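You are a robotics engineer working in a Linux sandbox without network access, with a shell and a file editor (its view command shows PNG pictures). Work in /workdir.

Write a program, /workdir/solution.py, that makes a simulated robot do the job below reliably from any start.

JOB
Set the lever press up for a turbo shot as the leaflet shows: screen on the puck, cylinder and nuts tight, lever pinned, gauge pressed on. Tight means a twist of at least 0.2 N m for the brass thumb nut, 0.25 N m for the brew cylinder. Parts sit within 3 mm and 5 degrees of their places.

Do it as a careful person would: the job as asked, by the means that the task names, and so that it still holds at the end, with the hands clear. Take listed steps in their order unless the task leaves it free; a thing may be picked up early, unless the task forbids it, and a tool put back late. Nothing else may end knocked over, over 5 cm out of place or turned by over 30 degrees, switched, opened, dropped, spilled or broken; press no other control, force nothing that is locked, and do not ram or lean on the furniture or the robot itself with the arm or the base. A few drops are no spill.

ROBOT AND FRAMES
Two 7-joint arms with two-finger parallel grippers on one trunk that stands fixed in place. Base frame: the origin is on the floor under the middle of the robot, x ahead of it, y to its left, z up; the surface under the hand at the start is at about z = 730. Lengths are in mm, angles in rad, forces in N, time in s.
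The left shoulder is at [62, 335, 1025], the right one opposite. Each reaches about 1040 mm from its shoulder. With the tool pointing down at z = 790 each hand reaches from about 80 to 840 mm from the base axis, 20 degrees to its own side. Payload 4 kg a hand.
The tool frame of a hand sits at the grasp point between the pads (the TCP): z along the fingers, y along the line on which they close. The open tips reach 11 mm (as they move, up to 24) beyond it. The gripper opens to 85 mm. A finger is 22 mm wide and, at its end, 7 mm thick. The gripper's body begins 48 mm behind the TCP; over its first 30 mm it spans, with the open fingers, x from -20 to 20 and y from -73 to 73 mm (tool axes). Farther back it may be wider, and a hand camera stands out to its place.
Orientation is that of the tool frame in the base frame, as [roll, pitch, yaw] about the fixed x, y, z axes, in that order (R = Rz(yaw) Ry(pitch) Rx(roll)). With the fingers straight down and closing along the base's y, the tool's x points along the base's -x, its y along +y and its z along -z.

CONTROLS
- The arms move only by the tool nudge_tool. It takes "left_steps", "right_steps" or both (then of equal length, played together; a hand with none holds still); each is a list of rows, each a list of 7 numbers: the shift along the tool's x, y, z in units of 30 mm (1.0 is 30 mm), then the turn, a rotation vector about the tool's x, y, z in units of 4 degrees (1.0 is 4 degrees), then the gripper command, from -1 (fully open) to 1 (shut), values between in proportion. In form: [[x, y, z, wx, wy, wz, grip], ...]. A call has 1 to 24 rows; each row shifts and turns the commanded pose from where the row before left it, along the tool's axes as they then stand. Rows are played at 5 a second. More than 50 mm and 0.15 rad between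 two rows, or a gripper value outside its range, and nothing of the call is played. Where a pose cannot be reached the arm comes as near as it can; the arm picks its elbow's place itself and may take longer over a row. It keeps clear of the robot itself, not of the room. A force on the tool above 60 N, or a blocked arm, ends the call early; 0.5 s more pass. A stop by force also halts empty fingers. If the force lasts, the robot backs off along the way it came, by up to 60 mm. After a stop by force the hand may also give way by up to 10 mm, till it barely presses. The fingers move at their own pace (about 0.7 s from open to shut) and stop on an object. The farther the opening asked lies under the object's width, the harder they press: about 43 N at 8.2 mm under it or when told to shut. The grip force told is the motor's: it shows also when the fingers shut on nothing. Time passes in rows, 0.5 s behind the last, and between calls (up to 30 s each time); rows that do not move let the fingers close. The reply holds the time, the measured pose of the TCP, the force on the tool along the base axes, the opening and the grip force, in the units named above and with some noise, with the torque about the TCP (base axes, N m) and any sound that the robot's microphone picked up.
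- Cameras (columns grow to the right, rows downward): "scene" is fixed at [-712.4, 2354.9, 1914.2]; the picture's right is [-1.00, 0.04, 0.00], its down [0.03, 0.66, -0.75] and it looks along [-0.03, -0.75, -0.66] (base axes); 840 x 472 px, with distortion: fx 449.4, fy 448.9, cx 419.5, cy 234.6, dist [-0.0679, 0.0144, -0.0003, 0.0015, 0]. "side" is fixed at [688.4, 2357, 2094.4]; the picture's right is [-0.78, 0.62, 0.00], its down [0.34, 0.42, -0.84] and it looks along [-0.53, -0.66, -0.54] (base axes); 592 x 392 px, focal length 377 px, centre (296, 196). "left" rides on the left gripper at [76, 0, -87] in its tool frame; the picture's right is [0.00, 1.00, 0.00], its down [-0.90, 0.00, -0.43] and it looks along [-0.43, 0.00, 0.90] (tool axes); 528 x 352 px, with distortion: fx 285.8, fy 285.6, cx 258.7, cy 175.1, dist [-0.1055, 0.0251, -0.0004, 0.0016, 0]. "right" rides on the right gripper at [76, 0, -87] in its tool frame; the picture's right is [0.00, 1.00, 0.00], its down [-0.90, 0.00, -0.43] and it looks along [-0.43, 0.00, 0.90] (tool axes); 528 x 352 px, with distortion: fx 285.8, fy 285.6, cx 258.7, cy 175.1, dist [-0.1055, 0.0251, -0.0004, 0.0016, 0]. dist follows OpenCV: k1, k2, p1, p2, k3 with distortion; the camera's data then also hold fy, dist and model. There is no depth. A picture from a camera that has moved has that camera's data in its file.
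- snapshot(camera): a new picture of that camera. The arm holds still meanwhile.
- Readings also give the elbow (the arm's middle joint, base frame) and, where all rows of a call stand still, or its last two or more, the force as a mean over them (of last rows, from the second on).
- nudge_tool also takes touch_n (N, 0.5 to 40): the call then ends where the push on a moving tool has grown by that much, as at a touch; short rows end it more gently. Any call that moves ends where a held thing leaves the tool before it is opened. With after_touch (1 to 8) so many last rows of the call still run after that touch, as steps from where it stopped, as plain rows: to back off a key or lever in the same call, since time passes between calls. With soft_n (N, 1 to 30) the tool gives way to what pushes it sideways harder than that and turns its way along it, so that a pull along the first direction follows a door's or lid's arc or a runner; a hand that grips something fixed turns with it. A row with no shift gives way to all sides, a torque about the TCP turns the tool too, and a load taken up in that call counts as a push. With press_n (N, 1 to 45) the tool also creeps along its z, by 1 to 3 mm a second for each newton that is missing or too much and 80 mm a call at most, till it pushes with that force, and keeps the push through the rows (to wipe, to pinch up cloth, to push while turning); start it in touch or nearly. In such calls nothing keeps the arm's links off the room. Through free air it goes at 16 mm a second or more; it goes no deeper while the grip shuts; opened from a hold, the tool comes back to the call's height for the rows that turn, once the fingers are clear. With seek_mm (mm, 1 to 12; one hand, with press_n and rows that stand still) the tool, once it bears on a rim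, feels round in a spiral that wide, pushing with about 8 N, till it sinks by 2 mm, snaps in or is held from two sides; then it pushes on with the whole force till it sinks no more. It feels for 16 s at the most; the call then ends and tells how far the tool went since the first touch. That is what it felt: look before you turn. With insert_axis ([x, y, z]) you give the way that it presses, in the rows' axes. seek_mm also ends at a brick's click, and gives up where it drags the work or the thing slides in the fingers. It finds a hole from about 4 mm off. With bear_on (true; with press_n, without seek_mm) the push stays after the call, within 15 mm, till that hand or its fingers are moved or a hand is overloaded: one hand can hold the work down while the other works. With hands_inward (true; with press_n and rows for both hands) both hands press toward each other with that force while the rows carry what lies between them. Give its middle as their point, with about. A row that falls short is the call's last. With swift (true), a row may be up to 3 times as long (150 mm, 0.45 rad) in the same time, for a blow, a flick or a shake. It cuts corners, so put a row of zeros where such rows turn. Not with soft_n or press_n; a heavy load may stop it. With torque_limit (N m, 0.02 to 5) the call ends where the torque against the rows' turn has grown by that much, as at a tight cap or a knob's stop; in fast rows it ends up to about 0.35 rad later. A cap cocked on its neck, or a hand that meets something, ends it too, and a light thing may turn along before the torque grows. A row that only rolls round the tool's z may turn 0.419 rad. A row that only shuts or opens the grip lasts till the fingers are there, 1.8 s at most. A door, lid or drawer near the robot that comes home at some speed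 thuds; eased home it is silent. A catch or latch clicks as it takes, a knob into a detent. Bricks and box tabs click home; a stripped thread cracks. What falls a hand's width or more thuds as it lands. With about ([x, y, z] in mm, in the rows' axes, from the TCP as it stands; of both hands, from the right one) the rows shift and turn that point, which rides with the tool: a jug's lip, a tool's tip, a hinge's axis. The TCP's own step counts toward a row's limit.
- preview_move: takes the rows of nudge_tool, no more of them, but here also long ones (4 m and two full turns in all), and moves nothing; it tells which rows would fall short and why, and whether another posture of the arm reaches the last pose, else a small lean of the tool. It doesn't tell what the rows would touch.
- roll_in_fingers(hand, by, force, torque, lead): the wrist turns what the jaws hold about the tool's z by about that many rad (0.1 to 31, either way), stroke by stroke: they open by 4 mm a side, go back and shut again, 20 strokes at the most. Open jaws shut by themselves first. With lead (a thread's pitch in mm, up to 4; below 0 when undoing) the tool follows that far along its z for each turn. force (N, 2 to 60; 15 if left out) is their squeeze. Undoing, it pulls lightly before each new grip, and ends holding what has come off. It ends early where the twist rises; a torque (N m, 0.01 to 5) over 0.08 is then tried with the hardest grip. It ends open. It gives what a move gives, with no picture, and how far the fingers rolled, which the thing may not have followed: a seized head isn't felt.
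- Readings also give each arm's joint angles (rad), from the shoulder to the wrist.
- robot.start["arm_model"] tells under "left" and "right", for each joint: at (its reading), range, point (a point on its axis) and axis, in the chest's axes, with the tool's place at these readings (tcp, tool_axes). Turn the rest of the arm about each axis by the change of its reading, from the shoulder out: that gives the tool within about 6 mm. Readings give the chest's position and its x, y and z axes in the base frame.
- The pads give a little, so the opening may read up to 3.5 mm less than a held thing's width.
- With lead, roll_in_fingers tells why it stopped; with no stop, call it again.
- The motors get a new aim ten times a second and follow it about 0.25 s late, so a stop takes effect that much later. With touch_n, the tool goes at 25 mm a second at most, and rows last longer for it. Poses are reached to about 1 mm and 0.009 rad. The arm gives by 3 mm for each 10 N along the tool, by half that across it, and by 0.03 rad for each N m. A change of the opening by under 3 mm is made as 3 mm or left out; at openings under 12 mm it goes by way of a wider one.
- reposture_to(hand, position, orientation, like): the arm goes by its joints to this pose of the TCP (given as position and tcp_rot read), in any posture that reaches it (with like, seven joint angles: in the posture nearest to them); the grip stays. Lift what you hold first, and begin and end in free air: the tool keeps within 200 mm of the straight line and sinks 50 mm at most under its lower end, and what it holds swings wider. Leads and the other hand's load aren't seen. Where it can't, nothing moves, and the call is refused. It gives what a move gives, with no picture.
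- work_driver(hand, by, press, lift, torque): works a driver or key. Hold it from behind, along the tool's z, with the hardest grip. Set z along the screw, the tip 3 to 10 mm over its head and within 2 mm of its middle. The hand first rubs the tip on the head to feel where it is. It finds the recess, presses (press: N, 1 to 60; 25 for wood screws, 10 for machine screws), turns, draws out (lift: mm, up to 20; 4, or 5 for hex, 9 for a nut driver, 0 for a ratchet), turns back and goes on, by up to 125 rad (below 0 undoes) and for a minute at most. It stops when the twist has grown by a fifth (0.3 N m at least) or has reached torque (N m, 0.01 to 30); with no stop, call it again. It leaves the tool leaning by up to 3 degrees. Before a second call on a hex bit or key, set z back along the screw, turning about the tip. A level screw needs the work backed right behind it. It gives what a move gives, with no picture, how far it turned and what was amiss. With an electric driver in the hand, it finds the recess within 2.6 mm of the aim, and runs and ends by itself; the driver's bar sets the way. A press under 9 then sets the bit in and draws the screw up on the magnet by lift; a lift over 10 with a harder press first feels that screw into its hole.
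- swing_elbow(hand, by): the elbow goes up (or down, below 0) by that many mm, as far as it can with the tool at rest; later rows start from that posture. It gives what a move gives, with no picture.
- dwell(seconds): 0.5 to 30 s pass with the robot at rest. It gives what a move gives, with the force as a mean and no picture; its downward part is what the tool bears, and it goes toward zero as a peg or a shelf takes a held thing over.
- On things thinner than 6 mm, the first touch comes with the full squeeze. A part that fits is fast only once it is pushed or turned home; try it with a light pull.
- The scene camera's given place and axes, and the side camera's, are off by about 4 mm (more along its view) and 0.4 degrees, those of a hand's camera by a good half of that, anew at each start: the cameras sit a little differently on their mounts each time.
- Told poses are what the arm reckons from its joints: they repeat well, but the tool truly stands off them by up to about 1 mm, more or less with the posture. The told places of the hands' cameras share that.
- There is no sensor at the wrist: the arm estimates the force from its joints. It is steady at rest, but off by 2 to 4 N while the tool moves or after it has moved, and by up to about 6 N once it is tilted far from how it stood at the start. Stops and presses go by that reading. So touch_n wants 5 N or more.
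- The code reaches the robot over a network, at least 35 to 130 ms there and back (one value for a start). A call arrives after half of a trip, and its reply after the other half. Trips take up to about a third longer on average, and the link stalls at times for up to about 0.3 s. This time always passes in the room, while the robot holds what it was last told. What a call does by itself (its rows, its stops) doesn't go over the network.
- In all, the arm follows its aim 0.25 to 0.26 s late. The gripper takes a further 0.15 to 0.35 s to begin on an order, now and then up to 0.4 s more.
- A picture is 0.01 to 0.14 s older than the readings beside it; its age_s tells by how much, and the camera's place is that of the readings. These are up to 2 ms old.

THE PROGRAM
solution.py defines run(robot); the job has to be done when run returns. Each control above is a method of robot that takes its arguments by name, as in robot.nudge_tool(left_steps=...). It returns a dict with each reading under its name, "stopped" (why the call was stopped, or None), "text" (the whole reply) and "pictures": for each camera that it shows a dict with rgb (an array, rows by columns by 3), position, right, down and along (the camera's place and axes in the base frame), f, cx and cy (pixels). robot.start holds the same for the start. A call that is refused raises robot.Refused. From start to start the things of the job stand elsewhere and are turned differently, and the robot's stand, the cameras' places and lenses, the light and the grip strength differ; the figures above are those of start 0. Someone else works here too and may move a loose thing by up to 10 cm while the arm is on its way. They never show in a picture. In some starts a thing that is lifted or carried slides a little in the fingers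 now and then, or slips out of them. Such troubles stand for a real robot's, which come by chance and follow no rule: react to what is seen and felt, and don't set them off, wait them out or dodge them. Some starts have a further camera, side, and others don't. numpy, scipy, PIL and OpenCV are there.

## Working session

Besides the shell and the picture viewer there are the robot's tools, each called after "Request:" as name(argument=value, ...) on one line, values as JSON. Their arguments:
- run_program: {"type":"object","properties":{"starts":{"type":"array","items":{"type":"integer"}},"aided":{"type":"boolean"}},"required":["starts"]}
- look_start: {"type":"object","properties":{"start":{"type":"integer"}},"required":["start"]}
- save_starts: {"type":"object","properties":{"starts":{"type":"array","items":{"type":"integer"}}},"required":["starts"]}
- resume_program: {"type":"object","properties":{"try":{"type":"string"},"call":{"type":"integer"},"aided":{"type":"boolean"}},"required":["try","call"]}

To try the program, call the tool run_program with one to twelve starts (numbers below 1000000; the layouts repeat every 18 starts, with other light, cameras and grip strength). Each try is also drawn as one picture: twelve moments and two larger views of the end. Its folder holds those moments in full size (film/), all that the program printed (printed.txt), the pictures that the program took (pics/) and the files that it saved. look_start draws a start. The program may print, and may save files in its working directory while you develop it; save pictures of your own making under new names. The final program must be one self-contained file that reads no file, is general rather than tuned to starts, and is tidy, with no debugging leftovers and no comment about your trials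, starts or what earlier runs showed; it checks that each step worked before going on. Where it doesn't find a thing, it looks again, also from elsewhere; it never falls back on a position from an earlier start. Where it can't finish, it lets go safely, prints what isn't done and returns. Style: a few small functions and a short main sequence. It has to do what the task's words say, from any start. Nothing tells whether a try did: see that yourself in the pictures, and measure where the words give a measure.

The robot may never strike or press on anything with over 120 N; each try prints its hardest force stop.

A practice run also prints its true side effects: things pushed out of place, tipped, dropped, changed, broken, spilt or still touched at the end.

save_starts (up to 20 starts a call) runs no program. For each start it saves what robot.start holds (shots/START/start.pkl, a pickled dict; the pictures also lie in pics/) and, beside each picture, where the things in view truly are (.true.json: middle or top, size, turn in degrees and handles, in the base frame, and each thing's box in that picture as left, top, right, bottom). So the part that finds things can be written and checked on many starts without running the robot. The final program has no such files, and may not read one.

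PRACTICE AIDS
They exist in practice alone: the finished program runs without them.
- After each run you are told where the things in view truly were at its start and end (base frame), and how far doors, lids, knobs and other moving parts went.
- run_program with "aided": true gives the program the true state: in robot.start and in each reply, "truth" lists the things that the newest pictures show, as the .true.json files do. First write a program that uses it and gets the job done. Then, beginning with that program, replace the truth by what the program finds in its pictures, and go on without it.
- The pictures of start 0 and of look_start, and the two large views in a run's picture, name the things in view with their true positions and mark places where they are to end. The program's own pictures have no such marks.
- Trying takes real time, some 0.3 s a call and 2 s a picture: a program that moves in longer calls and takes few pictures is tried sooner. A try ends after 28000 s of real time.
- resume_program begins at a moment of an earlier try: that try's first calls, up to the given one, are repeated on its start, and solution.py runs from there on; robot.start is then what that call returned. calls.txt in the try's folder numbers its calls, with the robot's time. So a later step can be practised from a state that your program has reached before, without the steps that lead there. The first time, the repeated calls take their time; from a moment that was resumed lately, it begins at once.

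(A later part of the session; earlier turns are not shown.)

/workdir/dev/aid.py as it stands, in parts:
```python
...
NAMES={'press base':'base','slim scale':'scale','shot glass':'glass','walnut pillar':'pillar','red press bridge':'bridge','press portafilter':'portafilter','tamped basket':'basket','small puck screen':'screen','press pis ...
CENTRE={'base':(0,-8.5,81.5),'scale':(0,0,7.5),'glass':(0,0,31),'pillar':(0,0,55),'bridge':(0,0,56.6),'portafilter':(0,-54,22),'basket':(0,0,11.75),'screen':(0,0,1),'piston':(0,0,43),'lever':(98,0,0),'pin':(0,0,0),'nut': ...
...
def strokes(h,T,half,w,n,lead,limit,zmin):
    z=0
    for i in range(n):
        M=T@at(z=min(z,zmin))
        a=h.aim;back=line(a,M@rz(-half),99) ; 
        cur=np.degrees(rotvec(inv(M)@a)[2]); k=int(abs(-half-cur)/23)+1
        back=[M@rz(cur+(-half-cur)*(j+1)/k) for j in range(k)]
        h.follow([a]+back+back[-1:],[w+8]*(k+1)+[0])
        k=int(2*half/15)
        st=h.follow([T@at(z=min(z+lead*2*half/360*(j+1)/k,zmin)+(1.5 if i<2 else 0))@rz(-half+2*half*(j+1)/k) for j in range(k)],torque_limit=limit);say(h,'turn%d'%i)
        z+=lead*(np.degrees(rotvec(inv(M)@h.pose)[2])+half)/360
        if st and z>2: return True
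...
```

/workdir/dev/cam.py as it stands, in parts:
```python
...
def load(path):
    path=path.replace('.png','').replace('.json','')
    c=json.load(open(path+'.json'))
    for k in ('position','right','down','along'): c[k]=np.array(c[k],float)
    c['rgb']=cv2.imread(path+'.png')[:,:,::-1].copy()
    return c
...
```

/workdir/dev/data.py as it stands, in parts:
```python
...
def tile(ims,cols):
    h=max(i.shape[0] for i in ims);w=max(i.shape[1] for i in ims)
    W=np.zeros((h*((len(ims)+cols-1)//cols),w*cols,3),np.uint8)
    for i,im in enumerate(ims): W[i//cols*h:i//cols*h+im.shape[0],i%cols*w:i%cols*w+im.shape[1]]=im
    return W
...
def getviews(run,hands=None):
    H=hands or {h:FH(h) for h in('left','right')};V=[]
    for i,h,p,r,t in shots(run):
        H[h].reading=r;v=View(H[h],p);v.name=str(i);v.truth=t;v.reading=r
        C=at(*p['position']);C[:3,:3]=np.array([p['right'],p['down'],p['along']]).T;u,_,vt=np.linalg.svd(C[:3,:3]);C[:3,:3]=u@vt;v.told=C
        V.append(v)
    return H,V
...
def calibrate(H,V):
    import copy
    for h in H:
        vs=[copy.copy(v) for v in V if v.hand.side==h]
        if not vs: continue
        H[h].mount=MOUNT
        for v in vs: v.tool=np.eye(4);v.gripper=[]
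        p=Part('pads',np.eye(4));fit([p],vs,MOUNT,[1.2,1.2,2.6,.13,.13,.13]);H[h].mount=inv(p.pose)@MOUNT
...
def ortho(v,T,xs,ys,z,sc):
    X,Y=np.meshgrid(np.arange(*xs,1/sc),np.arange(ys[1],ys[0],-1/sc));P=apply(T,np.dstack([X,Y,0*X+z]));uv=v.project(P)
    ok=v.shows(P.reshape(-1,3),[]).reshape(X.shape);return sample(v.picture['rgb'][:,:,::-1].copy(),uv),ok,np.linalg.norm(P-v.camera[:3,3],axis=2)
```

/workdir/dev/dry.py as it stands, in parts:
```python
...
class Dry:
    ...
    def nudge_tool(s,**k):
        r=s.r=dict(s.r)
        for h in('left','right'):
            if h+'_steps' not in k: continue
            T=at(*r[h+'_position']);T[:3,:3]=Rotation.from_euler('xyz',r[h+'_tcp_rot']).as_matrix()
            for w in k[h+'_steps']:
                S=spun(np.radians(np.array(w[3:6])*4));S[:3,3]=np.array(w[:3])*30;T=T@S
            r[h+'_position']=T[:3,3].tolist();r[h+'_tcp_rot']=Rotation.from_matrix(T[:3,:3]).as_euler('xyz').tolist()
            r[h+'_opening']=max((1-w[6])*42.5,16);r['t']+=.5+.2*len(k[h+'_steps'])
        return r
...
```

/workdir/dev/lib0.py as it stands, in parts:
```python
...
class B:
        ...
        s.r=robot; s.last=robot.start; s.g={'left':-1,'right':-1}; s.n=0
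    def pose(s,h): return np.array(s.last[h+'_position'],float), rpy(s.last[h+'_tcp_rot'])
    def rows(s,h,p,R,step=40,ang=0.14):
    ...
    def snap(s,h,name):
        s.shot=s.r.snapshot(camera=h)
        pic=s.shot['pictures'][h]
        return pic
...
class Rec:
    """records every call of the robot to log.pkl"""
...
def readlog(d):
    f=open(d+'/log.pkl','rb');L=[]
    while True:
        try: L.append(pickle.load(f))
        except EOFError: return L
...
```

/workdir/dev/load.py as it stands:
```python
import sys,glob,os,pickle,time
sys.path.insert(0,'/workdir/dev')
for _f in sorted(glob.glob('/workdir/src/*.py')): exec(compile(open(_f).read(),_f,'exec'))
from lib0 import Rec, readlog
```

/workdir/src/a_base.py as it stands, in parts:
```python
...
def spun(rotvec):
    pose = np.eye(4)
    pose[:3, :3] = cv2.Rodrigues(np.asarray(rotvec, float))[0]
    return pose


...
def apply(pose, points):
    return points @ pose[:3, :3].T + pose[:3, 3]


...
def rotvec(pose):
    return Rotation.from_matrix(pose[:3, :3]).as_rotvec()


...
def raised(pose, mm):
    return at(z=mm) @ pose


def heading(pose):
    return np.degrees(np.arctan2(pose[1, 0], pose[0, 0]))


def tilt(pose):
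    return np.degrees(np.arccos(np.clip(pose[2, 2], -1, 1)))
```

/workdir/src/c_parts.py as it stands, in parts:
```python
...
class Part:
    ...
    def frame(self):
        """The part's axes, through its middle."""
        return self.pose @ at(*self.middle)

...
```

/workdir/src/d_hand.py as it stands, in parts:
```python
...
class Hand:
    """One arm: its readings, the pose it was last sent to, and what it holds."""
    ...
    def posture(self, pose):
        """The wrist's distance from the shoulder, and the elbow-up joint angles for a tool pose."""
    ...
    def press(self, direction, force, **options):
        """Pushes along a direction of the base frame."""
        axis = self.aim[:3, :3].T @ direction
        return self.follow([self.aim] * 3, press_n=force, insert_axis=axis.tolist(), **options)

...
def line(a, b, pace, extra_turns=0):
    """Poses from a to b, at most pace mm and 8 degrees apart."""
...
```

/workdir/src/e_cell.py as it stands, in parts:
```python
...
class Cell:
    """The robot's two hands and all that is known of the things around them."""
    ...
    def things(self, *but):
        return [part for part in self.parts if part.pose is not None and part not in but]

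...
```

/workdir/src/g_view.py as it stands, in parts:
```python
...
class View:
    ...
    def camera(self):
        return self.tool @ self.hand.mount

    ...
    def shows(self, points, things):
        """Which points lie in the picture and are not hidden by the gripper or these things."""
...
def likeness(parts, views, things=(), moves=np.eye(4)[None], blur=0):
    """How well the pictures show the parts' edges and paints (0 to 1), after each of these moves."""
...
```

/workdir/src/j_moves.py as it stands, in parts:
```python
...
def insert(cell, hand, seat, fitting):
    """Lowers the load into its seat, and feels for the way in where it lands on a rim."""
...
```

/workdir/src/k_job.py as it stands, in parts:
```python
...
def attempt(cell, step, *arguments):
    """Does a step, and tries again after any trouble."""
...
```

```bash
cd /workdir; df -h . | tail -1; du -sh runs; cat > dev/wrap.py <<'EOF'
"""dev wrapper: the program of src/ with logging, state dumps and resuming"""
import sys,json,os,time,pickle,traceback
sys.path.insert(0,'/workdir/dev')
import load as P
from load import np,at,apply,inv,gap,heading,tilt,raised
from aid import NAMES,CENTRE
from lib0 import Rec
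P.cv2.setNumThreads(1)
S=type('S',(),{})();S.n=0;S.truth=[];S.t=0;S.pic=0;S.cell=None;S.step=0
def log(*a): print('%3d %4.0f'%(S.n,S.t),*a,flush=True)
class Robot(Rec):
    def __getattr__(s,n):
        f=Rec.__getattr__(s,n)
        def g(**k):
            S.n+=1;r=f(**k);S.t=r.get('t',S.t)
            if n=='snapshot': S.pic+=1
            if r.get('truth'): S.truth=r['truth']
            if r.get('heard'): log('   HEARD',r['heard'])
            st=r.get('stopped')
            if st and 'as much as was asked' not in st and 'torque grew' not in st: log('   STOP',st[8:110])
            if 'short' in r.get('text',''): log('   SHORT',[l[:160] for l in r['text'].split('\n') if 'short' in l])
            return r
        return g
def err(p,pose=None):
    pose=p.pose if pose is None else pose
    if pose is None or p.kind not in CENTRE: return ''
    c=apply(pose,np.array(CENTRE[p.kind],float));T=[x for x in S.truth if NAMES.get(x['name'])==p.kind]
    if not T: return 'e=?'
    x=min(T,key=lambda x:np.linalg.norm(x['centre']-c));e=c-x['centre']
    y='' if p.kind in P.AXES and p.kind!='gauge' else ' y%+.1f'%((heading(pose)-x['yaw']+90)%180-90)
    return 'e=(%.1f %.1f %.1f)%s t%.0f/%.0f'%(*e,y,tilt(pose),x['tilt'])
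def wrap(name,after=None,before=None):
    f=getattr(P,name,None)
    if f is None: return
    def g(*a,**k):
        b=before(*a,**k) if before else None
        t=time.process_time();r=f(*a,**k);S.cpu=time.process_time()-t
        if after: after(r,b,*a,**k)
        return r
    setattr(P,name,g)
def dump(tag,*a):
    S.dumps=getattr(S,'dumps',0)+1
def state(cell):
    return dict(n=S.n,parts=[(p.kind,p.pose,p.seat,p.last_seen) for p in cell.parts],mounts=[h.mount for h in cell.hands],
        hands=[(cell.parts.index(h.load) if h.load else None,h.hold,tuple(h.grasp) if h.grasp else None,h.width) for h in cell.hands])
def restore(cell,st):
    for p,(k,pose,seat,ls) in zip(cell.parts,st['parts']): p.pose,p.seat,p.last_seen=pose,seat,ls
    for h,m,(l,hold,g,w) in zip(cell.hands,st['mounts'],st['hands']): h.mount=m;h.load=None if l is None else cell.parts[l];h.hold=hold;h.grasp=g and P.Grasp(*g);h.width=w
def w_attempt(cell,step,*a):
    S.cell=cell;log('=====',S.step,step.__name__,*a,'pics',S.pic,'cpu %.0f'%time.process_time());pickle.dump(state(cell),open('step%02d.pkl'%S.step,'wb'));S.step+=1
wrap('attempt',before=w_attempt)
def w_look(hand):
    if S.cell: pickle.dump(state(S.cell),S.states);S.states.flush()
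wrap('look',before=w_look)
def w_find(r,b,scan,parts,things):
    log('find %.0fs'%S.cpu,'missing',[p.kind for p in parts if p.pose is None],[(p.kind,*p.frame[:3,3].round().astype(int).tolist(),round(tilt(p.pose))) for p in parts if p.pose is not None and p in b] if len(b)<5 else '')
wrap('find',w_find,lambda scan,parts,things:[p for p in parts if p.pose is None])
wrap('prepare',lambda r,b,cell,part,*a,**k:log('plan',part.kind,r.hand.side,'cost %.2f lean %.0f cpu %.1f'%(r.cost,tilt(r.placed@r.grasp.pose@P.DOWN),S.cpu)))
def w_examine(r,b,cell,hand,part,hover): log('examine',part.kind,'m=%.2f'%S.merit,'d=%.1f/%.1f'%gap(b,part.frame),err(part))
wrap('examine',w_examine,lambda cell,hand,part,hover:part.frame)
wrap('settle',lambda r,b,*a,**k:setattr(S,'merit',r))
wrap('take',lambda r,b,cell,part,plan:log('took w=%.1f'%plan.hand['opening']))
def w_load(r,b,cell,hand,views):
    d=inv(b)@hand.hold@at(*hand.load.middle);m=hand.load.middle
    log('load m=%.2f'%P.likeness([hand.load],views,cell.things(hand.load))[0],'d=',((hand.hold@at(*m))[:3,3]-(b@at(*m))[:3,3]).round(1),np.degrees(P.rotvec(hand.hold@inv(b))).round(1),err(hand.load))
wrap('refit_load',w_load,lambda cell,hand,views:hand.hold)
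def w_press(r,b,cell,views,point,mate=None):
    B=cell['base'];m=mate or B
    log('press',r,'m=%.2f'%P.likeness(cell.press(),views,cell.things(*cell.press()))[0],'d=',(B.pose-b)[:3,3].round(1),'%.1f'%((heading(B.pose)-heading(b)+180)%360-180),m.kind,err(m),'cpu %.1f'%S.cpu)
wrap('refit_press',w_press,lambda cell,*a,**k:cell['base'].pose)
def w_desc(r,b,hand,place,entry): log('descend left=%.1f'%r,'xy',(hand.load.pose-place)[:2,3].round(1),'F',hand['force'].round(0))
wrap('descend',w_desc)
def w_misfit(r,b,cell,part,views): log('misfit',part.kind,'%.1fmm %.1fdeg m=%.2f'%r[:3],((r[3]@at(*part.middle))-part.frame)[:3,3].round(1),'seat',err(part))
wrap('misfit',w_misfit)
wrap('twist',lambda r,b,hand,*a:log('twist',r,'T',hand['ft_torque'][2],'slack %.2f'%a[-1]))
def w_roll(r,b,hand,deg,**k):
    if k: S.turned=getattr(S,'turned',0)+r[0]
    if r[1]: log('roll stop after %.0f of %.0f total %.0f'%(r[0],deg,S.turned),hand['force'].round(0));S.turned=0
wrap('roll',w_roll)
wrap('set_down',lambda r,b,cell,hand,*a:log('set down',b.kind,b.frame[:3,3].round()),lambda cell,hand,*a:hand.load)
_press=P.Hand.press
def press(h,d,f,**k):
    a=h.pose;r=_press(h,d,f,**k);log('push',f,k,'moved',(h.pose-a)[:3,3].round(1));return r
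P.Hand.press=press
def run(robot,resume=None,until=None):
    robot=Robot(robot);S.states=open('states.pkl','wb')
    if until: P.STEPS[:]=P.STEPS[:until]
    if not resume: return P.run(robot)
    d,k=resume;robot.start=dict(robot.start)
    robot.start['arm_model']=pickle.load(open('/workdir/shots/71/start.pkl','rb'))['arm_model']
    cell=P.Cell(robot);restore(cell,pickle.load(open(f'/workdir/runs/{d}/step{k:02d}.pkl','rb')));S.step=k
    for _,step,*a in P.STEPS[k:]:
        if not P.attempt(cell,step,*a): break
    P.attempt(cell,P.recover)
EOF
cat > solution.py <<'EOF'
import sys; sys.path.insert(0,'/workdir/dev')
import wrap
def run(robot): wrap.run(robot)
EOF
cat > dev/dry2.py <<'EOF'
"""python3 dev/dry2.py starts... : plays the program on a perfect robot with vision stubbed, to find planning errors"""
import sys,os; sys.path.insert(0,'/workdir/dev')
import wrap
from wrap import P,np,pickle,at,S
from scipy.spatial.transform import Rotation
class Dry:
    Refused=KeyError
    def __init__(s,start): s.start=start; s.r=dict(start); s.r.update(stopped=None,text=''); s.r.pop('pictures'); s.r.pop('truth',0); s.turn=0
    def set(s,h,T): s.r[h+'_position']=T[:3,3].tolist();s.r[h+'_tcp_rot']=Rotation.from_matrix(T[:3,:3]).as_euler('xyz').tolist()
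    def nudge_tool(s,**k):
        r=s.r=dict(s.r);r['stopped']=None;r.pop('heard',0)
        for h in('left','right'):
            if h+'_steps' not in k: continue
            T=at(*r[h+'_position']);T[:3,:3]=Rotation.from_euler('xyz',r[h+'_tcp_rot']).as_matrix();rows=k[h+'_steps']
            for w in rows:
                w=np.array(w);pure=np.abs(w[:5]).max()<1e-9
                assert np.linalg.norm(w[:3])*30<=50 and np.radians(np.linalg.norm(w[3:6])*4)<=(.419 if pure else .15),w
                M=P.spun(np.radians(w[3:6]*4));M[:3,3]=w[:3]*30;T=T@M
            hand=S.cell and S.cell.hands[h=='right']
            if k.get('touch_n')==6 and hand.load and s.floor is not None and (T@hand.hold)[2,3]<s.floor: T=P.raised(T,s.floor-(T@hand.hold)[2,3]);r['stopped']='as much as was asked'
            if 'insert_axis' in k and abs(T[2,:3]@k['insert_axis'])<.3: T=T@at(*np.array(k['insert_axis'])*24)
            s.set(h,T);r[h+'_opening']=max((1-w[6])*42.5,s.w[h] if w[6]>.99 else 0);r['t']+=.5+.2*len(rows)
            if 'torque_limit' in k:
                s.turn+=1
                if s.turn%3==0: r['stopped']='torque grew'
            r[h+'_ft_torque']=[0,0,.6*(w[6]>.99)]
            if 'press_n' in k: r['heard']='snap'
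        return r
    def reposture_to(s,hand,position,orientation,like):
        s.r=dict(s.r);s.r[hand+'_position']=position;s.r[hand+'_tcp_rot']=orientation;return s.r
    def dwell(s,**k): return s.r
class NoRec:
    def __init__(s,r): s._r=r;s.start=r.start;s.Refused=r.Refused
wrap.Rec.__init__=NoRec.__init__;wrap.Rec.__getattr__=lambda s,n:getattr(s._r,n)
def stub(n):
    def find(scan,parts,things):
        F=pickle.load(open(f'/tmp/found{n}.pkl','rb'))
        for p,(k,pose) in zip(S.cell.parts,F):
            if p.pose is None: p.pose=pose
    P.find=find;P.Scan=lambda *a:None;P.calibrate=lambda *a:None
    def look(h): S.pic+=1
    P.look=look;P.settle=lambda *a:setattr(S,'merit',1) or 1;P.read_needle=P.refit_load=P.refit_lever=lambda *a:None;P.refit_press=lambda *a:True;P.misfit=lambda c,p,v:(0,0,1,p.pose)
take,tighten,descend=P.take,P.tighten,P.descend
def take2(cell,part,plan): D.w[plan.hand.side]=plan.grasp.width;return take(cell,part,plan)
def tighten2(cell,part,th): D.w=dict(left=th.grasp.width,right=th.grasp.width);return tighten(cell,part,th)
def descend2(hand,place,entry): D.floor=place[2,3];return descend(hand,place,entry)
P.take,P.tighten,P.descend=take2,tighten2,descend2
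os.makedirs('/tmp/dry',exist_ok=True);os.chdir('/tmp/dry')
full=os.environ.get('V');log0=wrap.log
wrap.log=lambda *a: log0(*a) if full or a[0] in('plan','set down','hinge') else None
for n in map(int,sys.argv[1:]):
    print('#### start',n);S.n=S.pic=S.step=0;S.cell=None;stub(n);D=Dry(pickle.load(open(f'/workdir/shots/{n}/start.pkl','rb')));D.w={};D.floor=None;wrap.run(D)
    print('calls',S.n,'t',round(S.t),'pics',S.pic)
EOF
ls /tmp/found*.pkl | wc -l; (ulimit -v 3000000; V=1 timeout 300 python3 dev/dry2.py 71 2>&1 | tail -80)
```

```text
/dev/vda        252G  2.6G   79G   4% /
677M	runs
18
#### start 71
  2    0 ===== 0 get_ready pics 0 cpu 1
 16   25 ===== 1 install scale 0 -11 pics 12 cpu 1
 16   25 plan scale right cost 0.11 lean 0 cpu 0.0
 18   32 examine scale m=1.00 d=0.0/0.0 e=?
 22   38 took w=58.0
 25   45 descend left=0.0 xy [-0. -0.] F [0. 0. 0.]
 27   47 ===== 2 install glass pics 16 cpu 1
 28   51 plan glass left cost 0.02 lean 0 cpu 0.0
 30   57 examine glass m=1.00 d=0.0/0.0 e=?
 34   63 took w=53.0
 38   72 descend left=0.0 xy [-0. -0.] F [0. 0. 0.]
 40   74 ===== 3 install pillar -100 pics 20 cpu 1
 41   78 plan pillar left cost 0.02 lean 0 cpu 0.0
 43   84 examine pillar m=1.00 d=0.0/0.0 e=?
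 47   90 took w=21.0
 51  104 descend left=0.0 xy [-0.  0.] F [0. 0. 0.]
 53  106 ===== 4 install pillar 100 pics 24 cpu 1
 54  109 plan pillar left cost 0.63 lean 15 cpu 0.1
 56  114 examine pillar m=1.00 d=0.0/0.0 e=?
 60  120 took w=21.0
 64  136 descend left=0.0 xy [0. 0.] F [0. 0. 0.]
 66  138 ===== 5 install bridge pics 28 cpu 1
 67  142 plan bridge left cost 0.15 lean 0 cpu 0.0
 69  147 examine bridge m=1.00 d=0.0/0.0 e=?
 73  153 took w=16.0
 76  162 descend left=0.0 xy [ 0. -0.] F [0. 0. 0.]
 78  164 ===== 6 install nut -100 pics 32 cpu 1
 79  168 plan nut right cost 0.81 lean 0 cpu 0.1
 81  174 examine nut m=1.00 d=0.0/0.0 e=?
 85  180 took w=27.5
 88  187 descend left=0.0 xy [ 0. -0.] F [0. 0. 0.]
 90  189 ===== 7 screw_down nut -100 pics 36 cpu 1
109  213 roll stop after 80 of 80 total 240 [0. 0. 0.]
118  220 twist (12, np.True_) T 0.6 slack 0.00
121  223 ===== 8 install nut 100 pics 38 cpu 2
122  226 plan nut right cost 0.56 lean 0 cpu 0.1
124  233 examine nut m=1.00 d=0.0/0.0 e=?
128  240 took w=27.5
131  249 descend left=0.0 xy [ 0. -0.] F [0. 0. 0.]
133  251 ===== 9 screw_down nut 100 pics 42 cpu 2
152  280 roll stop after 200 of 200 total 600 [0. 0. 0.]
161  288 twist (12, np.True_) T 0.6 slack 0.00
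164  291 ===== 10 install portafilter pics 44 cpu 2
165  295 plan portafilter right cost 0.21 lean 0 cpu 0.0
167  301 examine portafilter m=1.00 d=0.0/0.0 e=?
171  307 took w=21.0
174  315 descend left=0.0 xy [ 0. -0.] F [0. 0. 0.]
176  317 ===== 11 install basket pics 48 cpu 2
177  320 plan basket right cost 0.40 lean 8 cpu 0.1
179  325 examine basket m=1.00 d=0.0/0.0 e=?
183  332 took w=59.3
186  340 descend left=0.0 xy [ 0. -0.] F [0. 0. 0.]
188  342 ===== 12 install screen pics 52 cpu 2
189  345 plan screen right cost 1.07 lean 8 cpu 0.3
191  350 examine screen m=1.00 d=0.0/0.0 e=?
195  356 took w=49.0
198  363 descend left=0.0 xy [-0.  0.] F [0. 0. 0.]
200  365 ===== 13 install cylinder pics 56 cpu 3
201  368 plan cylinder right cost 0.04 lean 0 cpu 0.0
203  374 examine cylinder m=1.00 d=0.0/0.0 e=?
207  380 took w=57.4
210  388 descend left=0.0 xy [-0.  0.] F [0. 0. 0.]
212  390 ===== 14 screw_down cylinder pics 60 cpu 3
231  415 roll stop after 104 of 104 total 312 [0. 0. 0.]
240  422 twist (12, np.True_) T 0.6 slack 0.00
243  424 ===== 15 install piston pics 62 cpu 3
244  429 plan piston right cost 0.03 lean 0 cpu 0.0
246  433 examine piston m=1.00 d=0.0/0.0 e=?
250  439 took w=11.0
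253  450 descend left=0.0 xy [ 0. -0.] F [0. 0. 0.]
255  452 ===== 16 recover pics 66 cpu 3
calls 256 t 455 pics 66
```

Request:
run_program(starts=[71], aided=true)

```text
start 71: the program ran to its end; ended at 934 s after 546 calls; force stops 0; side effects: none; picture: runs/032_start71/film.png
truly, at the start (base frame, mm): press base middle [413.0, -92.0, 822.0], turned -91.0 degrees; slim scale middle [276.0, -29.0, 747.0], turned -30.0 degrees; shot glass middle [335.0, 234.0, 771.0], turned -43.0 degrees; walnut pillar middle [524.0, 281.0, 795.0], turned -91.0 degrees; walnut pillar middle [523.0, 219.0, 795.0], turned -91.0 degrees; red press bridge middle [432.0, 188.0, 805.0], turned -91.0 degrees; press portafilter middle [335.0, -265.0, 762.0], turned -91.0 degrees; tamped basket middle [290.0, -359.0, 752.0], turned -91.0 degrees; small puck screen middle [288.0, -451.0, 753.0], turned -91.0 degrees; press piston middle [388.0, -459.0, 783.0], turned -91.0 degrees; press lever middle [518.0, -308.0, 759.0], turned -91.0 degrees; hinge pin middle [226.0, 126.0, 738.0], turned -179.0 degrees; brass thumb nut middle [338.0, 114.0, 747.0], turned -30.0 degrees; brass thumb nut middle [557.0, -7.0, 747.0], turned -170.0 degrees; brew cylinder middle [390.0, -363.0, 768.0], turned -91.0 degrees; pressure gauge middle [324.0, -522.0, 742.0], turned -157.0 degrees
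truly, at the end (base frame, mm): press base middle [413.0, -92.0, 822.0], turned -91.0 degrees; slim scale middle [408.0, -92.0, 771.0], turned -92.0 degrees; shot glass middle [423.0, -95.0, 810.0], turned -75.0 degrees; walnut pillar middle [418.0, -192.0, 819.0], turned -152.0 degrees; walnut pillar middle [423.0, 8.0, 819.0], turned -93.0 degrees; red press bridge middle [421.0, -92.0, 931.0], turned -92.0 degrees; press portafilter middle [367.0, -89.0, 886.0], turned -94.0 degrees; tamped basket middle [421.0, -93.0, 898.0], turned -35.0 degrees; press piston middle [421.0, -93.0, 956.0], turned -47.0 degrees; press lever middle [518.0, -308.0, 759.0], turned -91.0 degrees; hinge pin middle [226.0, 126.0, 738.0], turned -179.0 degrees; brass thumb nut middle [419.0, -192.0, 893.0], turned -92.0 degrees; brass thumb nut middle [423.0, 8.0, 893.0], turned 163.0 degrees; brew cylinder middle [421.0, -93.0, 929.0], turned -59.0 degrees; pressure gauge middle [324.0, -522.0, 742.0], turned -157.0 degrees; red towel middle [345.0, 500.0, 749.0], its own corners [[366.0, 522.0, 731.0], [409.0, 400.0, 732.0], [368.0, 393.0, 731.0], [245.0, 560.0, 731.0]], 32% lying open
 0.3
455  786 descend left=1.9 xy [-0.  -0.1] F [-1. -1.  1.]
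458  788 press True m=0.55 d= [-0.2  0.3  0.1] -0.1 base e=(0.1 0.1 -1.6) y-0.5 t0/0 cpu 0.4
458  788 misfit basket 1.6mm 0.1deg m=0.71 [1.3 0.4 0.8] seat e=(-0.4 0.9 -1.3) t0/0
458  788 ===== 12 install screen pics 55 cpu 54
459  792 plan screen right cost 1.07 lean 8 cpu 0.3
463  797 examine screen m=0.63 d=1.4/0.0 e=(0.1 -0.3 -1.6) t0/0
467  805 took w=48.3
469  809 load m=0.46 d= [ 1.  -0.  -1.4] [ 0.1 -0.9 -0. ] e=(0.8 1.0 -0.3) t1/0
469  809 press True m=0.45 d= [0.9 0.3 0.6] 0.1 basket e=(0.5 1.1 -0.7) t0/0 cpu 0.4
471  813 descend left=2.4 xy [-0.2 -0.3] F [ 0. -1.  2.]
474  816 press True m=0.56 d= [-0.8 -0.1 -0.4] -0.0 base e=(0.2 0.2 -1.4) y-0.4 t0/0 cpu 0.4
474  816 misfit screen 0.7mm 1.3deg m=0.71 [ 0.7 -0.1 -0.1] seat e=(-0.3 -0.0 -0.9) t0/0
474  816 ===== 13 install cylinder pics 59 cpu 56
475  820 plan cylinder right cost 0.04 lean 0 cpu 0.0
479  825 examine cylinder m=0.61 d=1.2/0.0 e=(0.1 -0.1 0.0) t0/0
483  833 took w=57.1
485  837 load m=0.58 d= [ 0.8 -0.   1.7] [-0.   0.1  0. ] e=(0.6 0.9 -1.5) t0/0
485  837 press True m=0.56 d= [ 0.4 -0.1  0.1] -0.1 portafilter e=(0.1 0.3 -1.3) y+0.5 t0/0 cpu 0.3
487  841 descend left=-0.7 xy [-0.4 -0.3] F [ 0. -1. -2.]
490  844 press True m=0.53 d= [-0.5  0.2 -0.1] -0.0 base e=(0.1 0.3 -1.4) y-0.5 t0/0 cpu 0.4
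490  844 misfit cylinder 0.9mm 0.5deg m=0.63 [-0.  -0.2 -0.8] seat e=(0.6 1.1 -1.4) t0/0
490  844 ===== 14 screw_down cylinder pics 63 cpu 57
493  853 press True m=0.58 d= [-0.1  0.2 -0.5] 0.3 cylinder e=(0.5 1.2 -3.9) t0/0 cpu 0.4
516  886 roll stop after 62 of 104 total 375 [ 0. -0.  2.]
525  896 twist (12, np.True_) T 0.9 slack 0.14
529  899 press True m=0.54 d= [-0.3 -0.3 -1. ] -0.1 base e=(-0.3 0.1 -2.9) y-0.3 t0/0 cpu 0.4
529  899 misfit cylinder 0.4mm 1.0deg m=0.59 [ 0.  -0.4 -0.1] seat e=(0.2 0.9 -2.9) t0/0
529  899 ===== 15 install piston pics 65 cpu 59
530  904 plan piston right cost 0.03 lean 0 cpu 0.0
534  909 examine piston m=0.61 d=1.0/0.0 e=(0.2 -0.2 0.0) t0/0
538  916 took w=10.9
540  920 load m=0.55 d= [0.5 0.1 0.2] [ 0.2 -0.   0. ] e=(0.9 -0.1 0.1) t0/0
540  920 press True m=0.51 d= [ 0.4 -0.5  0.4] -0.2 cylinder e=(0.6 0.4 -2.5) t0/0 cpu 0.4
542  927 descend left=1.5 xy [0.1 0.2] F [ 1. -0.  1.]
545  930 press True m=0.51 d= [-0.2  0.6  0.5] -0.0 base e=(-0.2 0.3 -2.0) y-0.5 t0/0 cpu 0.4
545  930 misfit piston 0.6mm 0.2deg m=0.46 [ 0.1 -0.3  0.4] seat e=(0.3 1.0 -1.5) t0/0
545  930 ===== 16 recover pics 69 cpu 60
```

```bash
cd /workdir
head -100 runs/032_start71/printed.txt | cut -c1-130
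```

```text
  2   14 ===== 0 get_ready pics 0 cpu 0
 28   41 find 39s missing [] 
 28   41 ===== 1 install scale 0 -11 pics 12 cpu 40
 28   41 plan scale right cost 0.14 lean 0 cpu 0.0
 32   79 examine scale m=0.70 d=3.2/0.6 e=(-0.3 -0.4 -1.9) y-0.4 t0/0
 36   87 took w=58.1
 38   91 load m=0.67 d= [ 0.5  0.1 -0.8] [ 0.1 -0.6 -0.2] e=(-0.5 0.1 -2.5) y-0.7 t0/0
 38   91 press True m=0.76 d= [-1.2 -0.2 -2.1] -0.1 base e=(-0.3 -0.0 -2.6) y-0.3 t0/0 cpu 0.1
 40   95 descend left=3.2 xy [0.2 0.5] F [ 0. -1. -1.]
 41  112 push 8 {'seek_mm': 4} moved [-2.2 -0.7 -0.8]
 44  115 press True m=0.70 d= [ 0.2  0.2 -0.3] -0.0 base e=(-0.2 0.1 -2.9) y-0.4 t0/0 cpu 0.2
 44  115 misfit scale 2.6mm 1.1deg m=0.74 [-2.6  0.   0.3] seat e=(2.3 0.2 -1.9) y+0.6 t0/0
 44  115 ===== 2 install glass pics 16 cpu 41
 45  120 plan glass left cost 0.02 lean 0 cpu 0.1
 49  125 examine glass m=0.53 d=2.2/0.0 e=(-1.0 1.0 0.0) t0/0
 53  133 took w=53.7
 55  138 load m=0.38 d= [-1.7  0.   2.8] [-0.1 -1.5 -0. ] e=(-1.2 2.4 -3.2) t2/0
 55  138 press True m=0.65 d= [-0.1  0.7 -0.1] 0.3 base e=(-0.2 0.8 -3.0) y-0.0 t0/0 cpu 0.1
 57  142 descend left=-0.5 xy [ 0.5 -0.2] F [-0. -1.  2.]
 60  145 press True m=0.60 d= [-0.3 -0.2 -0.2] -0.0 base e=(-0.5 0.6 -3.1) y-0.1 t0/0 cpu 0.2
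 60  145 misfit glass 1.7mm 5.9deg m=0.31 [-0.8 -1.3 -0.7] seat e=(-2.0 2.5 -2.6) t0/0
 60  145 ===== 3 install pillar -100 pics 20 cpu 42
 61  150 plan pillar left cost 0.09 lean 0 cpu 0.0
 65  155 examine pillar m=0.69 d=0.9/0.0 e=(-0.8 0.3 0.0) t0/0
 69  162 took w=22.1
 71  166 load m=0.59 d= [ 0.4  0.  -0. ] [-0.1  0.3  0. ] e=(0.6 0.3 -0.5) t0/0
 71  166 press True m=0.58 d= [ 0.2 -0.7  0.3] -0.0 base e=(-0.3 -0.0 -2.8) y-0.1 t0/0 cpu 0.1
 74  176 descend left=2.2 xy [-0.3  0.5] F [-1.  1.  2.]
 77  179 press True m=0.58 d= [0.3 0.3 0.3] 0.1 base e=(-0.0 0.3 -2.5) y-0.0 t0/0 cpu 0.2
 77  179 misfit pillar 1.7mm 0.3deg m=0.53 [-0.2  0.1  1.7] seat e=(0.3 0.2 -2.0) t0/0
 77  179 ===== 4 install pillar 100 pics 24 cpu 43
 78  183 plan pillar left cost 0.63 lean 15 cpu 0.1
 82  189 examine pillar m=0.61 d=1.2/0.0 e=(-0.3 0.5 0.0) t0/0
 86  196 took w=21.1
 88  201 load m=0.41 d= [1.  0.2 0.3] [-0.3  0.  -0.1] e=(1.5 -0.7 -0.6) t0/0
 88  201 press True m=0.70 d= [-0.7 -0.5 -0.2] -0.0 base e=(-0.7 -0.1 -2.8) y-0.0 t0/0 cpu 0.1
 91  212 descend left=1.8 xy [-0.2  0.6] F [ 1. -0.  1.]
 94  214 press True m=0.61 d= [0.4 0.8 0.1] -0.1 base e=(-0.3 0.6 -2.7) y-0.2 t0/0 cpu 0.2
 94  214 misfit pillar 1.7mm 0.6deg m=0.48 [-0.  -0.3  1.6] seat e=(1.2 -0.5 -2.2) t0/0
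 94  214 ===== 5 install bridge pics 28 cpu 44
 96  220 plan bridge left cost 0.15 lean 0 cpu 0.0
100  226 examine bridge m=0.70 d=0.5/0.0 e=(0.0 0.2 -1.6) y-0.1 t0/0
104  234 took w=16.0
105  237    SHORT ['left hand out of reach, approached as far as the arm can: row 12 (row 12: joint 1 at its end (1 is at the shou
Trouble: the left hand did not arrive (None).
107  241 load m=0.66 d= [-0.2  0.1  0.2] [-0.1  0.4 -0.1] e=(0.3 1.0 -0.9) y-0.1 t0/0
109  244 descend left=-1.0 xy [ 0.8 -0. ] F [ 0. -0. -2.]
112  250 set down bridge [407. 178. 797.]
112  250 plan bridge right cost 0.11 lean 0 cpu 0.0
116  257 examine bridge m=0.70 d=0.5/0.3 e=(-0.2 1.0 -0.4) y-0.4 t0/0
120  264 took w=16.0
122  268 load m=0.64 d= [-0.2 -0.1  0.9] [ 0.3  0.4 -0. ] e=(0.9 0.1 -0.7) y+0.1 t1/0
122  268 press True m=0.57 d= [ 1.  -0.7 -0.4] -0.1 base e=(0.7 -0.0 -3.1) y-0.3 t0/0 cpu 0.2
124  274 descend left=2.0 xy [-0.3 -0. ] F [ 0. -1. -1.]
127  277 press True m=0.59 d= [-0.8  0.   0.5] -0.1 base e=(-0.1 -0.0 -2.6) y-0.4 t0/0 cpu 0.3
127  277 misfit bridge 0.7mm 0.4deg m=0.69 [0.1 0.1 0.7] seat e=(0.4 -0.2 -2.5) y-0.4 t0/0
127  277 ===== 6 install nut -100 pics 35 cpu 46
129  282 plan nut right cost 0.77 lean 0 cpu 0.1
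133  290 examine nut m=0.66 d=2.9/0.0 e=(-1.2 0.2 -1.7) t5/0
137  297 took w=27.2
139  300 load m=0.47 d= [-0.6 -0.  -0.2] [-0. -0.  0.] e=(-0.6 -0.8 -2.4) t0/1
139  300 press True m=0.60 d= [-0.3  0.2  0. ] -0.0 bridge e=(0.2 -0.0 -2.5) y-0.4 t0/0 cpu 0.2
141  304 descend left=8.9 xy [-0.5 -0.2] F [ 0. -1. -0.]
142  321 push 8 {'seek_mm': 4} moved [-0.5 -0.3 -9.1]
145  324 press True m=0.60 d= [-0.1 -0.2 -0.2] 0.2 base e=(-0.4 -0.0 -2.8) y-0.2 t0/0 cpu 0.3
145  324 misfit nut 0.5mm 2.2deg m=0.62 [-0.5 -0.   0.1] seat e=(0.2 -0.2 -2.3) t0/0
145  324 ===== 7 screw_down nut -100 pics 39 cpu 47
149  335 press True m=0.55 d= [ 0.4  0.8 -0.1] 0.2 nut e=(0.2 0.5 -5.9) t0/0 cpu 0.3
316  536 roll stop after 12 of 80 total 2177 [-1.  2.  2.]
325  544 twist (12, np.True_) T 0.44 slack 0.00
329  547 press True m=0.56 d= [-0.5 -0.   0.3] -0.1 base e=(-0.6 0.7 -2.6) y-0.0 t0/0 cpu 0.3
329  547 misfit nut 0.7mm 1.9deg m=0.52 [-0.2  0.4 -0.5] seat e=(-0.3 0.5 -2.1) t0/0
329  547 ===== 8 install nut 100 pics 41 cpu 48
330  551 plan nut right cost 1.51 lean 0 cpu 0.2
334  559 examine nut m=0.66 d=1.5/0.0 e=(-0.1 0.4 0.0) t0/0
338  566 took w=26.9
340  572 load m=0.55 d= [-1.2  0.1  2.3] [0.  1.7 0. ] e=(-0.3 -0.1 -2.6) t2/1
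340  572 press True m=0.61 d= [ 0.4 -0.4  0. ] -0.7 bridge e=(0.3 0.2 -2.5) y+0.3 t0/0 cpu 0.3
342  576 descend left=0.4 xy [-0.1 -0.3] F [ 0. -1.  1.]
345  579 press True m=0.61 d= [ 0.1  0.1 -0. ] 0.1 base e=(-0.1 0.5 -2.6) y-0.7 t0/0 cpu 0.3
345  579 misfit nut 0.5mm 1.6deg m=0.64 [ 0.1 -0.3  0.3] seat e=(-0.5 0.3 -2.1) t0/0
345  579 ===== 9 screw_down nut 100 pics 45 cpu 50
348  587 press True m=0.47 d= [-1.4 -0.7 -0.4] 0.3 nut e=(-1.4 -0.3 -6.0) t0/0 cpu 0.3
413  716 roll stop after 178 of 200 total 2179 [-0. -1.  1.]
422  726 twist (12, np.True_) T 0.3 slack 0.01
426  729 press True m=0.55 d= [ 1.3  0.8 -0.1] -0.0 base e=(-0.2 0.7 -3.1) y-0.4 t0/0 cpu 0.3
426  729 misfit nut 0.4mm 1.0deg m=0.61 [ 0.4 -0.2 -0.1] seat e=(-0.1 0.5 -2.6) t0/0
426  729 ===== 10 install portafilter pics 47 cpu 51
427  735 plan portafilter right cost 0.22 lean 0 cpu 0.0
431  740 examine portafilter m=0.58 d=1.6/0.1 e=(0.1 0.2 -0.8) y-0.2 t0/0
435  748 took w=21.1
437  751 load m=0.55 d= [ 0.   0.  -0.5] [-0.  -0.1  0.4] e=(-0.3 0.6 -0.6) y-0.2 t0/0
437  751 press True m=0.55 d= [ 0.2 -0.7  1. ] -0.2 bridge e=(0.5 -0.2 -2.0) y+0.4 t0/0 cpu 0.2
439  757 descend left=1.7 xy [ 0.5 -0.5] F [ 0.  0. -1.]
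442  760 press True m=0.53 d= [ 0.4 -0.2 -0. ] -0.0 base e=(0.4 -0.2 -2.1) y-0.6 t0/0 cpu 0.3
442  760 misfit portafilter 1.9mm 0.4deg m=0.65 [ 0.8 -0.1  1.7] seat e=(-0.1 0.1 -2.1) y-0.6 t0/0
442  760 ===== 11 install basket pics 51 cpu 53
443  763 plan basket right cost 0.40 lean 8 cpu 0.1
447  769 examine basket m=0.73 d=1.3/0.0 e=(0.3 -0.0 -0.2) t0/0
451  777 took w=59.2
```

```bash
cd /workdir; cat > /tmp/j.py <<'EOF'
import sys; sys.path.insert(0,'/workdir/dev')
from load import *
L=readlog(sys.argv[1]);st=L[0][2]
print(st['arm_model']['left']['range'])
class R: start=st
H={s:Hand(R,s) for s in('left','right')}
for i,(n,k,r) in enumerate(L[:int(sys.argv[3])]):
    if n=='nudge_tool' and i>=int(sys.argv[2]):
        s='left' if 'left_steps' in k else 'right';h=H[s];h.reading=r
        print(i,s[0],h['position'].round(),np.array(r[s+'_joint angles']).round(2),h.posture(h.pose)[1].round(2),r[s+'_elbow'])
        if 'short' in r['text']: print([l for l in r['text'].split('\n') if 'short' in l])
EOF
python3 /tmp/j.py runs/032_start71 58 113 | awk 'NR<2 || NR%2==0 || /short/'
```

```text
[[-3.05433, 3.05433], [-2.19911, 2.19911], [-3.05433, 3.05433], [0.03491, 2.53073], [-3.05433, 3.05433], [-2.04204, 2.04204], [-3.05433, 3.05433]]
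58 l [422. -92. 822.] [ 1.14  0.83  0.5   1.45 -0.44  0.96  0.28] [ 0.86  0.79  0.    1.43  0.01  0.9  -0.06] [195.1, 50.1, 1307.9]
61 l [ 329.  561. 1078.] [ 0.36  0.2   1.31  1.67 -0.2   1.42  0.98] [-0.71  0.11  0.    1.64 -0.    1.39  0.71] [149.1, 307.0, 1436.0]
64 l [522. 219. 892.] [ 0.74  0.64  0.8   1.66 -0.52  1.05  1.01] [0.24 0.55 0.   1.64 0.   0.95 0.54] [255.0, 163.0, 1358.1]
67 l [522. 219. 842.] [ 0.71  0.73  0.76  1.71 -0.59  0.96  1.07] [0.24 0.63 0.   1.69 0.   0.83 0.54] [279.0, 151.2, 1337.1]
69 l [522. 219. 882.] [ 0.73  0.66  0.79  1.67 -0.53  1.04  1.02] [0.24 0.57 0.   1.65 0.   0.93 0.55] [261.2, 160.9, 1354.1]
72 l [ 423.    9. 1009.] [ 1.24  0.54  0.87  1.42 -0.41  1.37  0.44] [ 0.72  0.45  0.    1.4  -0.    1.3   0.08] [139.1, 124.0, 1383.0]
74 l [423.   8. 866.] [ 1.2   0.7   0.78  1.65 -0.55  1.02  0.56] [0.73 0.61 0.   1.63 0.01 0.91 0.07] [165.9, 75.0, 1343.0]
76 l [423.   8. 916.] [ 1.22  0.63  0.8   1.59 -0.48  1.14  0.5 ] [0.73 0.54 0.   1.57 0.   1.04 0.07] [154.2, 95.2, 1360.8]
79 l [519. 267. 929.] [ 1.1   1.01  1.62  1.71 -0.86  1.33 -0.64] [ 0.31  0.47  0.    1.68  0.31  1.01 -1.71] [232.9, 12.9, 1240.9]
83 l [510. 281. 889.] [ 0.96  0.64  1.23  2.03 -0.95  0.82  0.78] [ 0.13  0.38  0.    2.    0.06  0.51 -0.18] [216.2, 126.1, 1359.2]
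85 l [522. 282. 842.] [ 0.86  0.73  1.11  2.04 -1.1   0.74  0.89] [ 0.13  0.49  0.    2.02  0.09  0.37 -0.21] [254.1, 121.0, 1335.2]
87 l [ 417. -190. 1032.] [ 1.43  0.75  1.06  1.12 -0.78  1.37  0.55] [ 0.95  0.61  0.    1.09 -0.03  1.18  0.12] [110.1, 41.9, 1328.1]
90 l [ 418. -189.  916.] [ 1.46  0.86  1.01  1.35 -0.88  1.11  0.69] [ 0.96  0.69  0.    1.33 -0.02  0.87  0.12] [103.0, 12.1, 1297.0]
92 l [ 418. -189.  866.] [ 1.44  0.91  0.96  1.41 -0.94  1.02  0.74] [ 0.96  0.75  0.    1.38 -0.04  0.75  0.13] [111.3, -1.9, 1279.0]
95 l [ 332.  562. 1076.] [ 1.58 -0.15  2.21  1.66  0.12  1.39  0.62] [-0.71  0.12  0.    1.64 -0.01  1.39  0.72] [76.0, 389.2, 1441.0]
97 l [383. 207. 940.] [ 2.67 -0.33  2.16  2.01  0.33  0.97 -1.87] [ 0.36  0.22  0.    1.98 -0.    0.94 -1.56] [182.9, 375.1, 1425.0]
101 l [434. 243. 901.] [ 2.53 -0.64  1.95  1.96  0.7   1.04 -0.88] [ 0.23  0.36  0.    1.93  0.    0.85 -0.21] [269.0, 459.0, 1367.0]
103 l [433. 242. 851.] [ 2.6  -0.71  2.05  2.03  0.81  0.92 -0.98] [ 0.23  0.45  0.    2.   -0.    0.69 -0.21] [298.7, 457.0, 1347.0]
105 l [ 426.   34. 1031.] [ 3.06 -0.8   1.66  1.43  0.79  1.61 -1.32] [ 0.68  0.4   0.    1.4  -0.    1.34 -0.66] [356.0, 341.1, 1324.0]
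['left hand out of reach, approached as far as the arm can: row 12 (row 12: joint 1 at its end (1 is at the shoulder); short by 10.0 mm and 0.0 rad)']
106 l [361. 206. 874.] [ 2.6  -0.62  1.88  2.18  0.77  0.91 -2.21] [ 0.39  0.3   0.    2.15 -0.01  0.69 -1.41] [271.0, 441.9, 1371.1]
109 l [362. 206. 843.] [ 2.67 -0.66  1.98  2.22  0.86  0.83 -2.28] [ 0.39  0.38  0.    2.19 -0.01  0.58 -1.41] [293.2, 433.0, 1359.9]
111 l [362. 206. 893.] [ 2.55 -0.59  1.83  2.15  0.71  0.96 -2.16] [ 0.39  0.26  0.    2.12 -0.    0.76 -1.41] [256.9, 444.9, 1379.2]
```

```bash
cd /workdir; cat > /tmp/rib.py <<'EOF'
import sys; sys.path.insert(0,'/workdir/dev')
from data import *
H,V=getviews('/workdir/runs/031_start71');calibrate(H,V)
B=at(421.5,-92.3,740)@rz(-91)
c=[v for v in V if v.hand.side=='left' and v.shows(apply(B,np.array([[0,-11,24.],[30,40,24],[-30,-60,24]])),[]).all()]
c.sort(key=lambda v:np.linalg.norm(v.camera[:3,3]-B[:3,3]))
ims=[]
for v in c[:4]:
    p=Part('base',B.copy());fit([p],[v],B,[2,2,1,.15,.15,.7]);print(v.name,p.pose[:3,3],heading(p.pose),v.camera[:3,3])
    im,ok,_=ortho(v,p.pose,(-45,45),(-85,65),25.5,5);im=(255*(im/255.)**.5).astype(np.uint8)
    for y in range(-80,70,10): cv2.line(im,(0,(65-y)*5),(14,(65-y)*5),(0,255,0));cv2.putText(im,str(y),(16,(65-y)*5+4),0,.4,(0,255,0))
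    for y in(-62,38): cv2.line(im,(200,(65-y)*5),(250,(65-y)*5),(0,0,255))
    for x in(-29,29): cv2.line(im,((x+45)*5,350),((x+45)*5,400),(0,0,255))
    ims.append(im)
cv2.imwrite('/workdir/v/a.png',tile(ims,4))
EOF
(ulimit -v 3000000; timeout 200 python3 /tmp/rib.py)
```

```text
37 [420.78 -92.93 738.44] -91.15592520691537 [469.94 116.21 848.95]
40 [419.66 -92.7  739.24] -91.12913079020312 [542.02  36.53 910.53]
42 [422.48 -91.68 737.98] -90.88541650120668 [232.93 -93.28 913.63]
44 [421.22 -92.12 737.56] -91.09384117432285 [ 413.81 -168.78  986.59]
```

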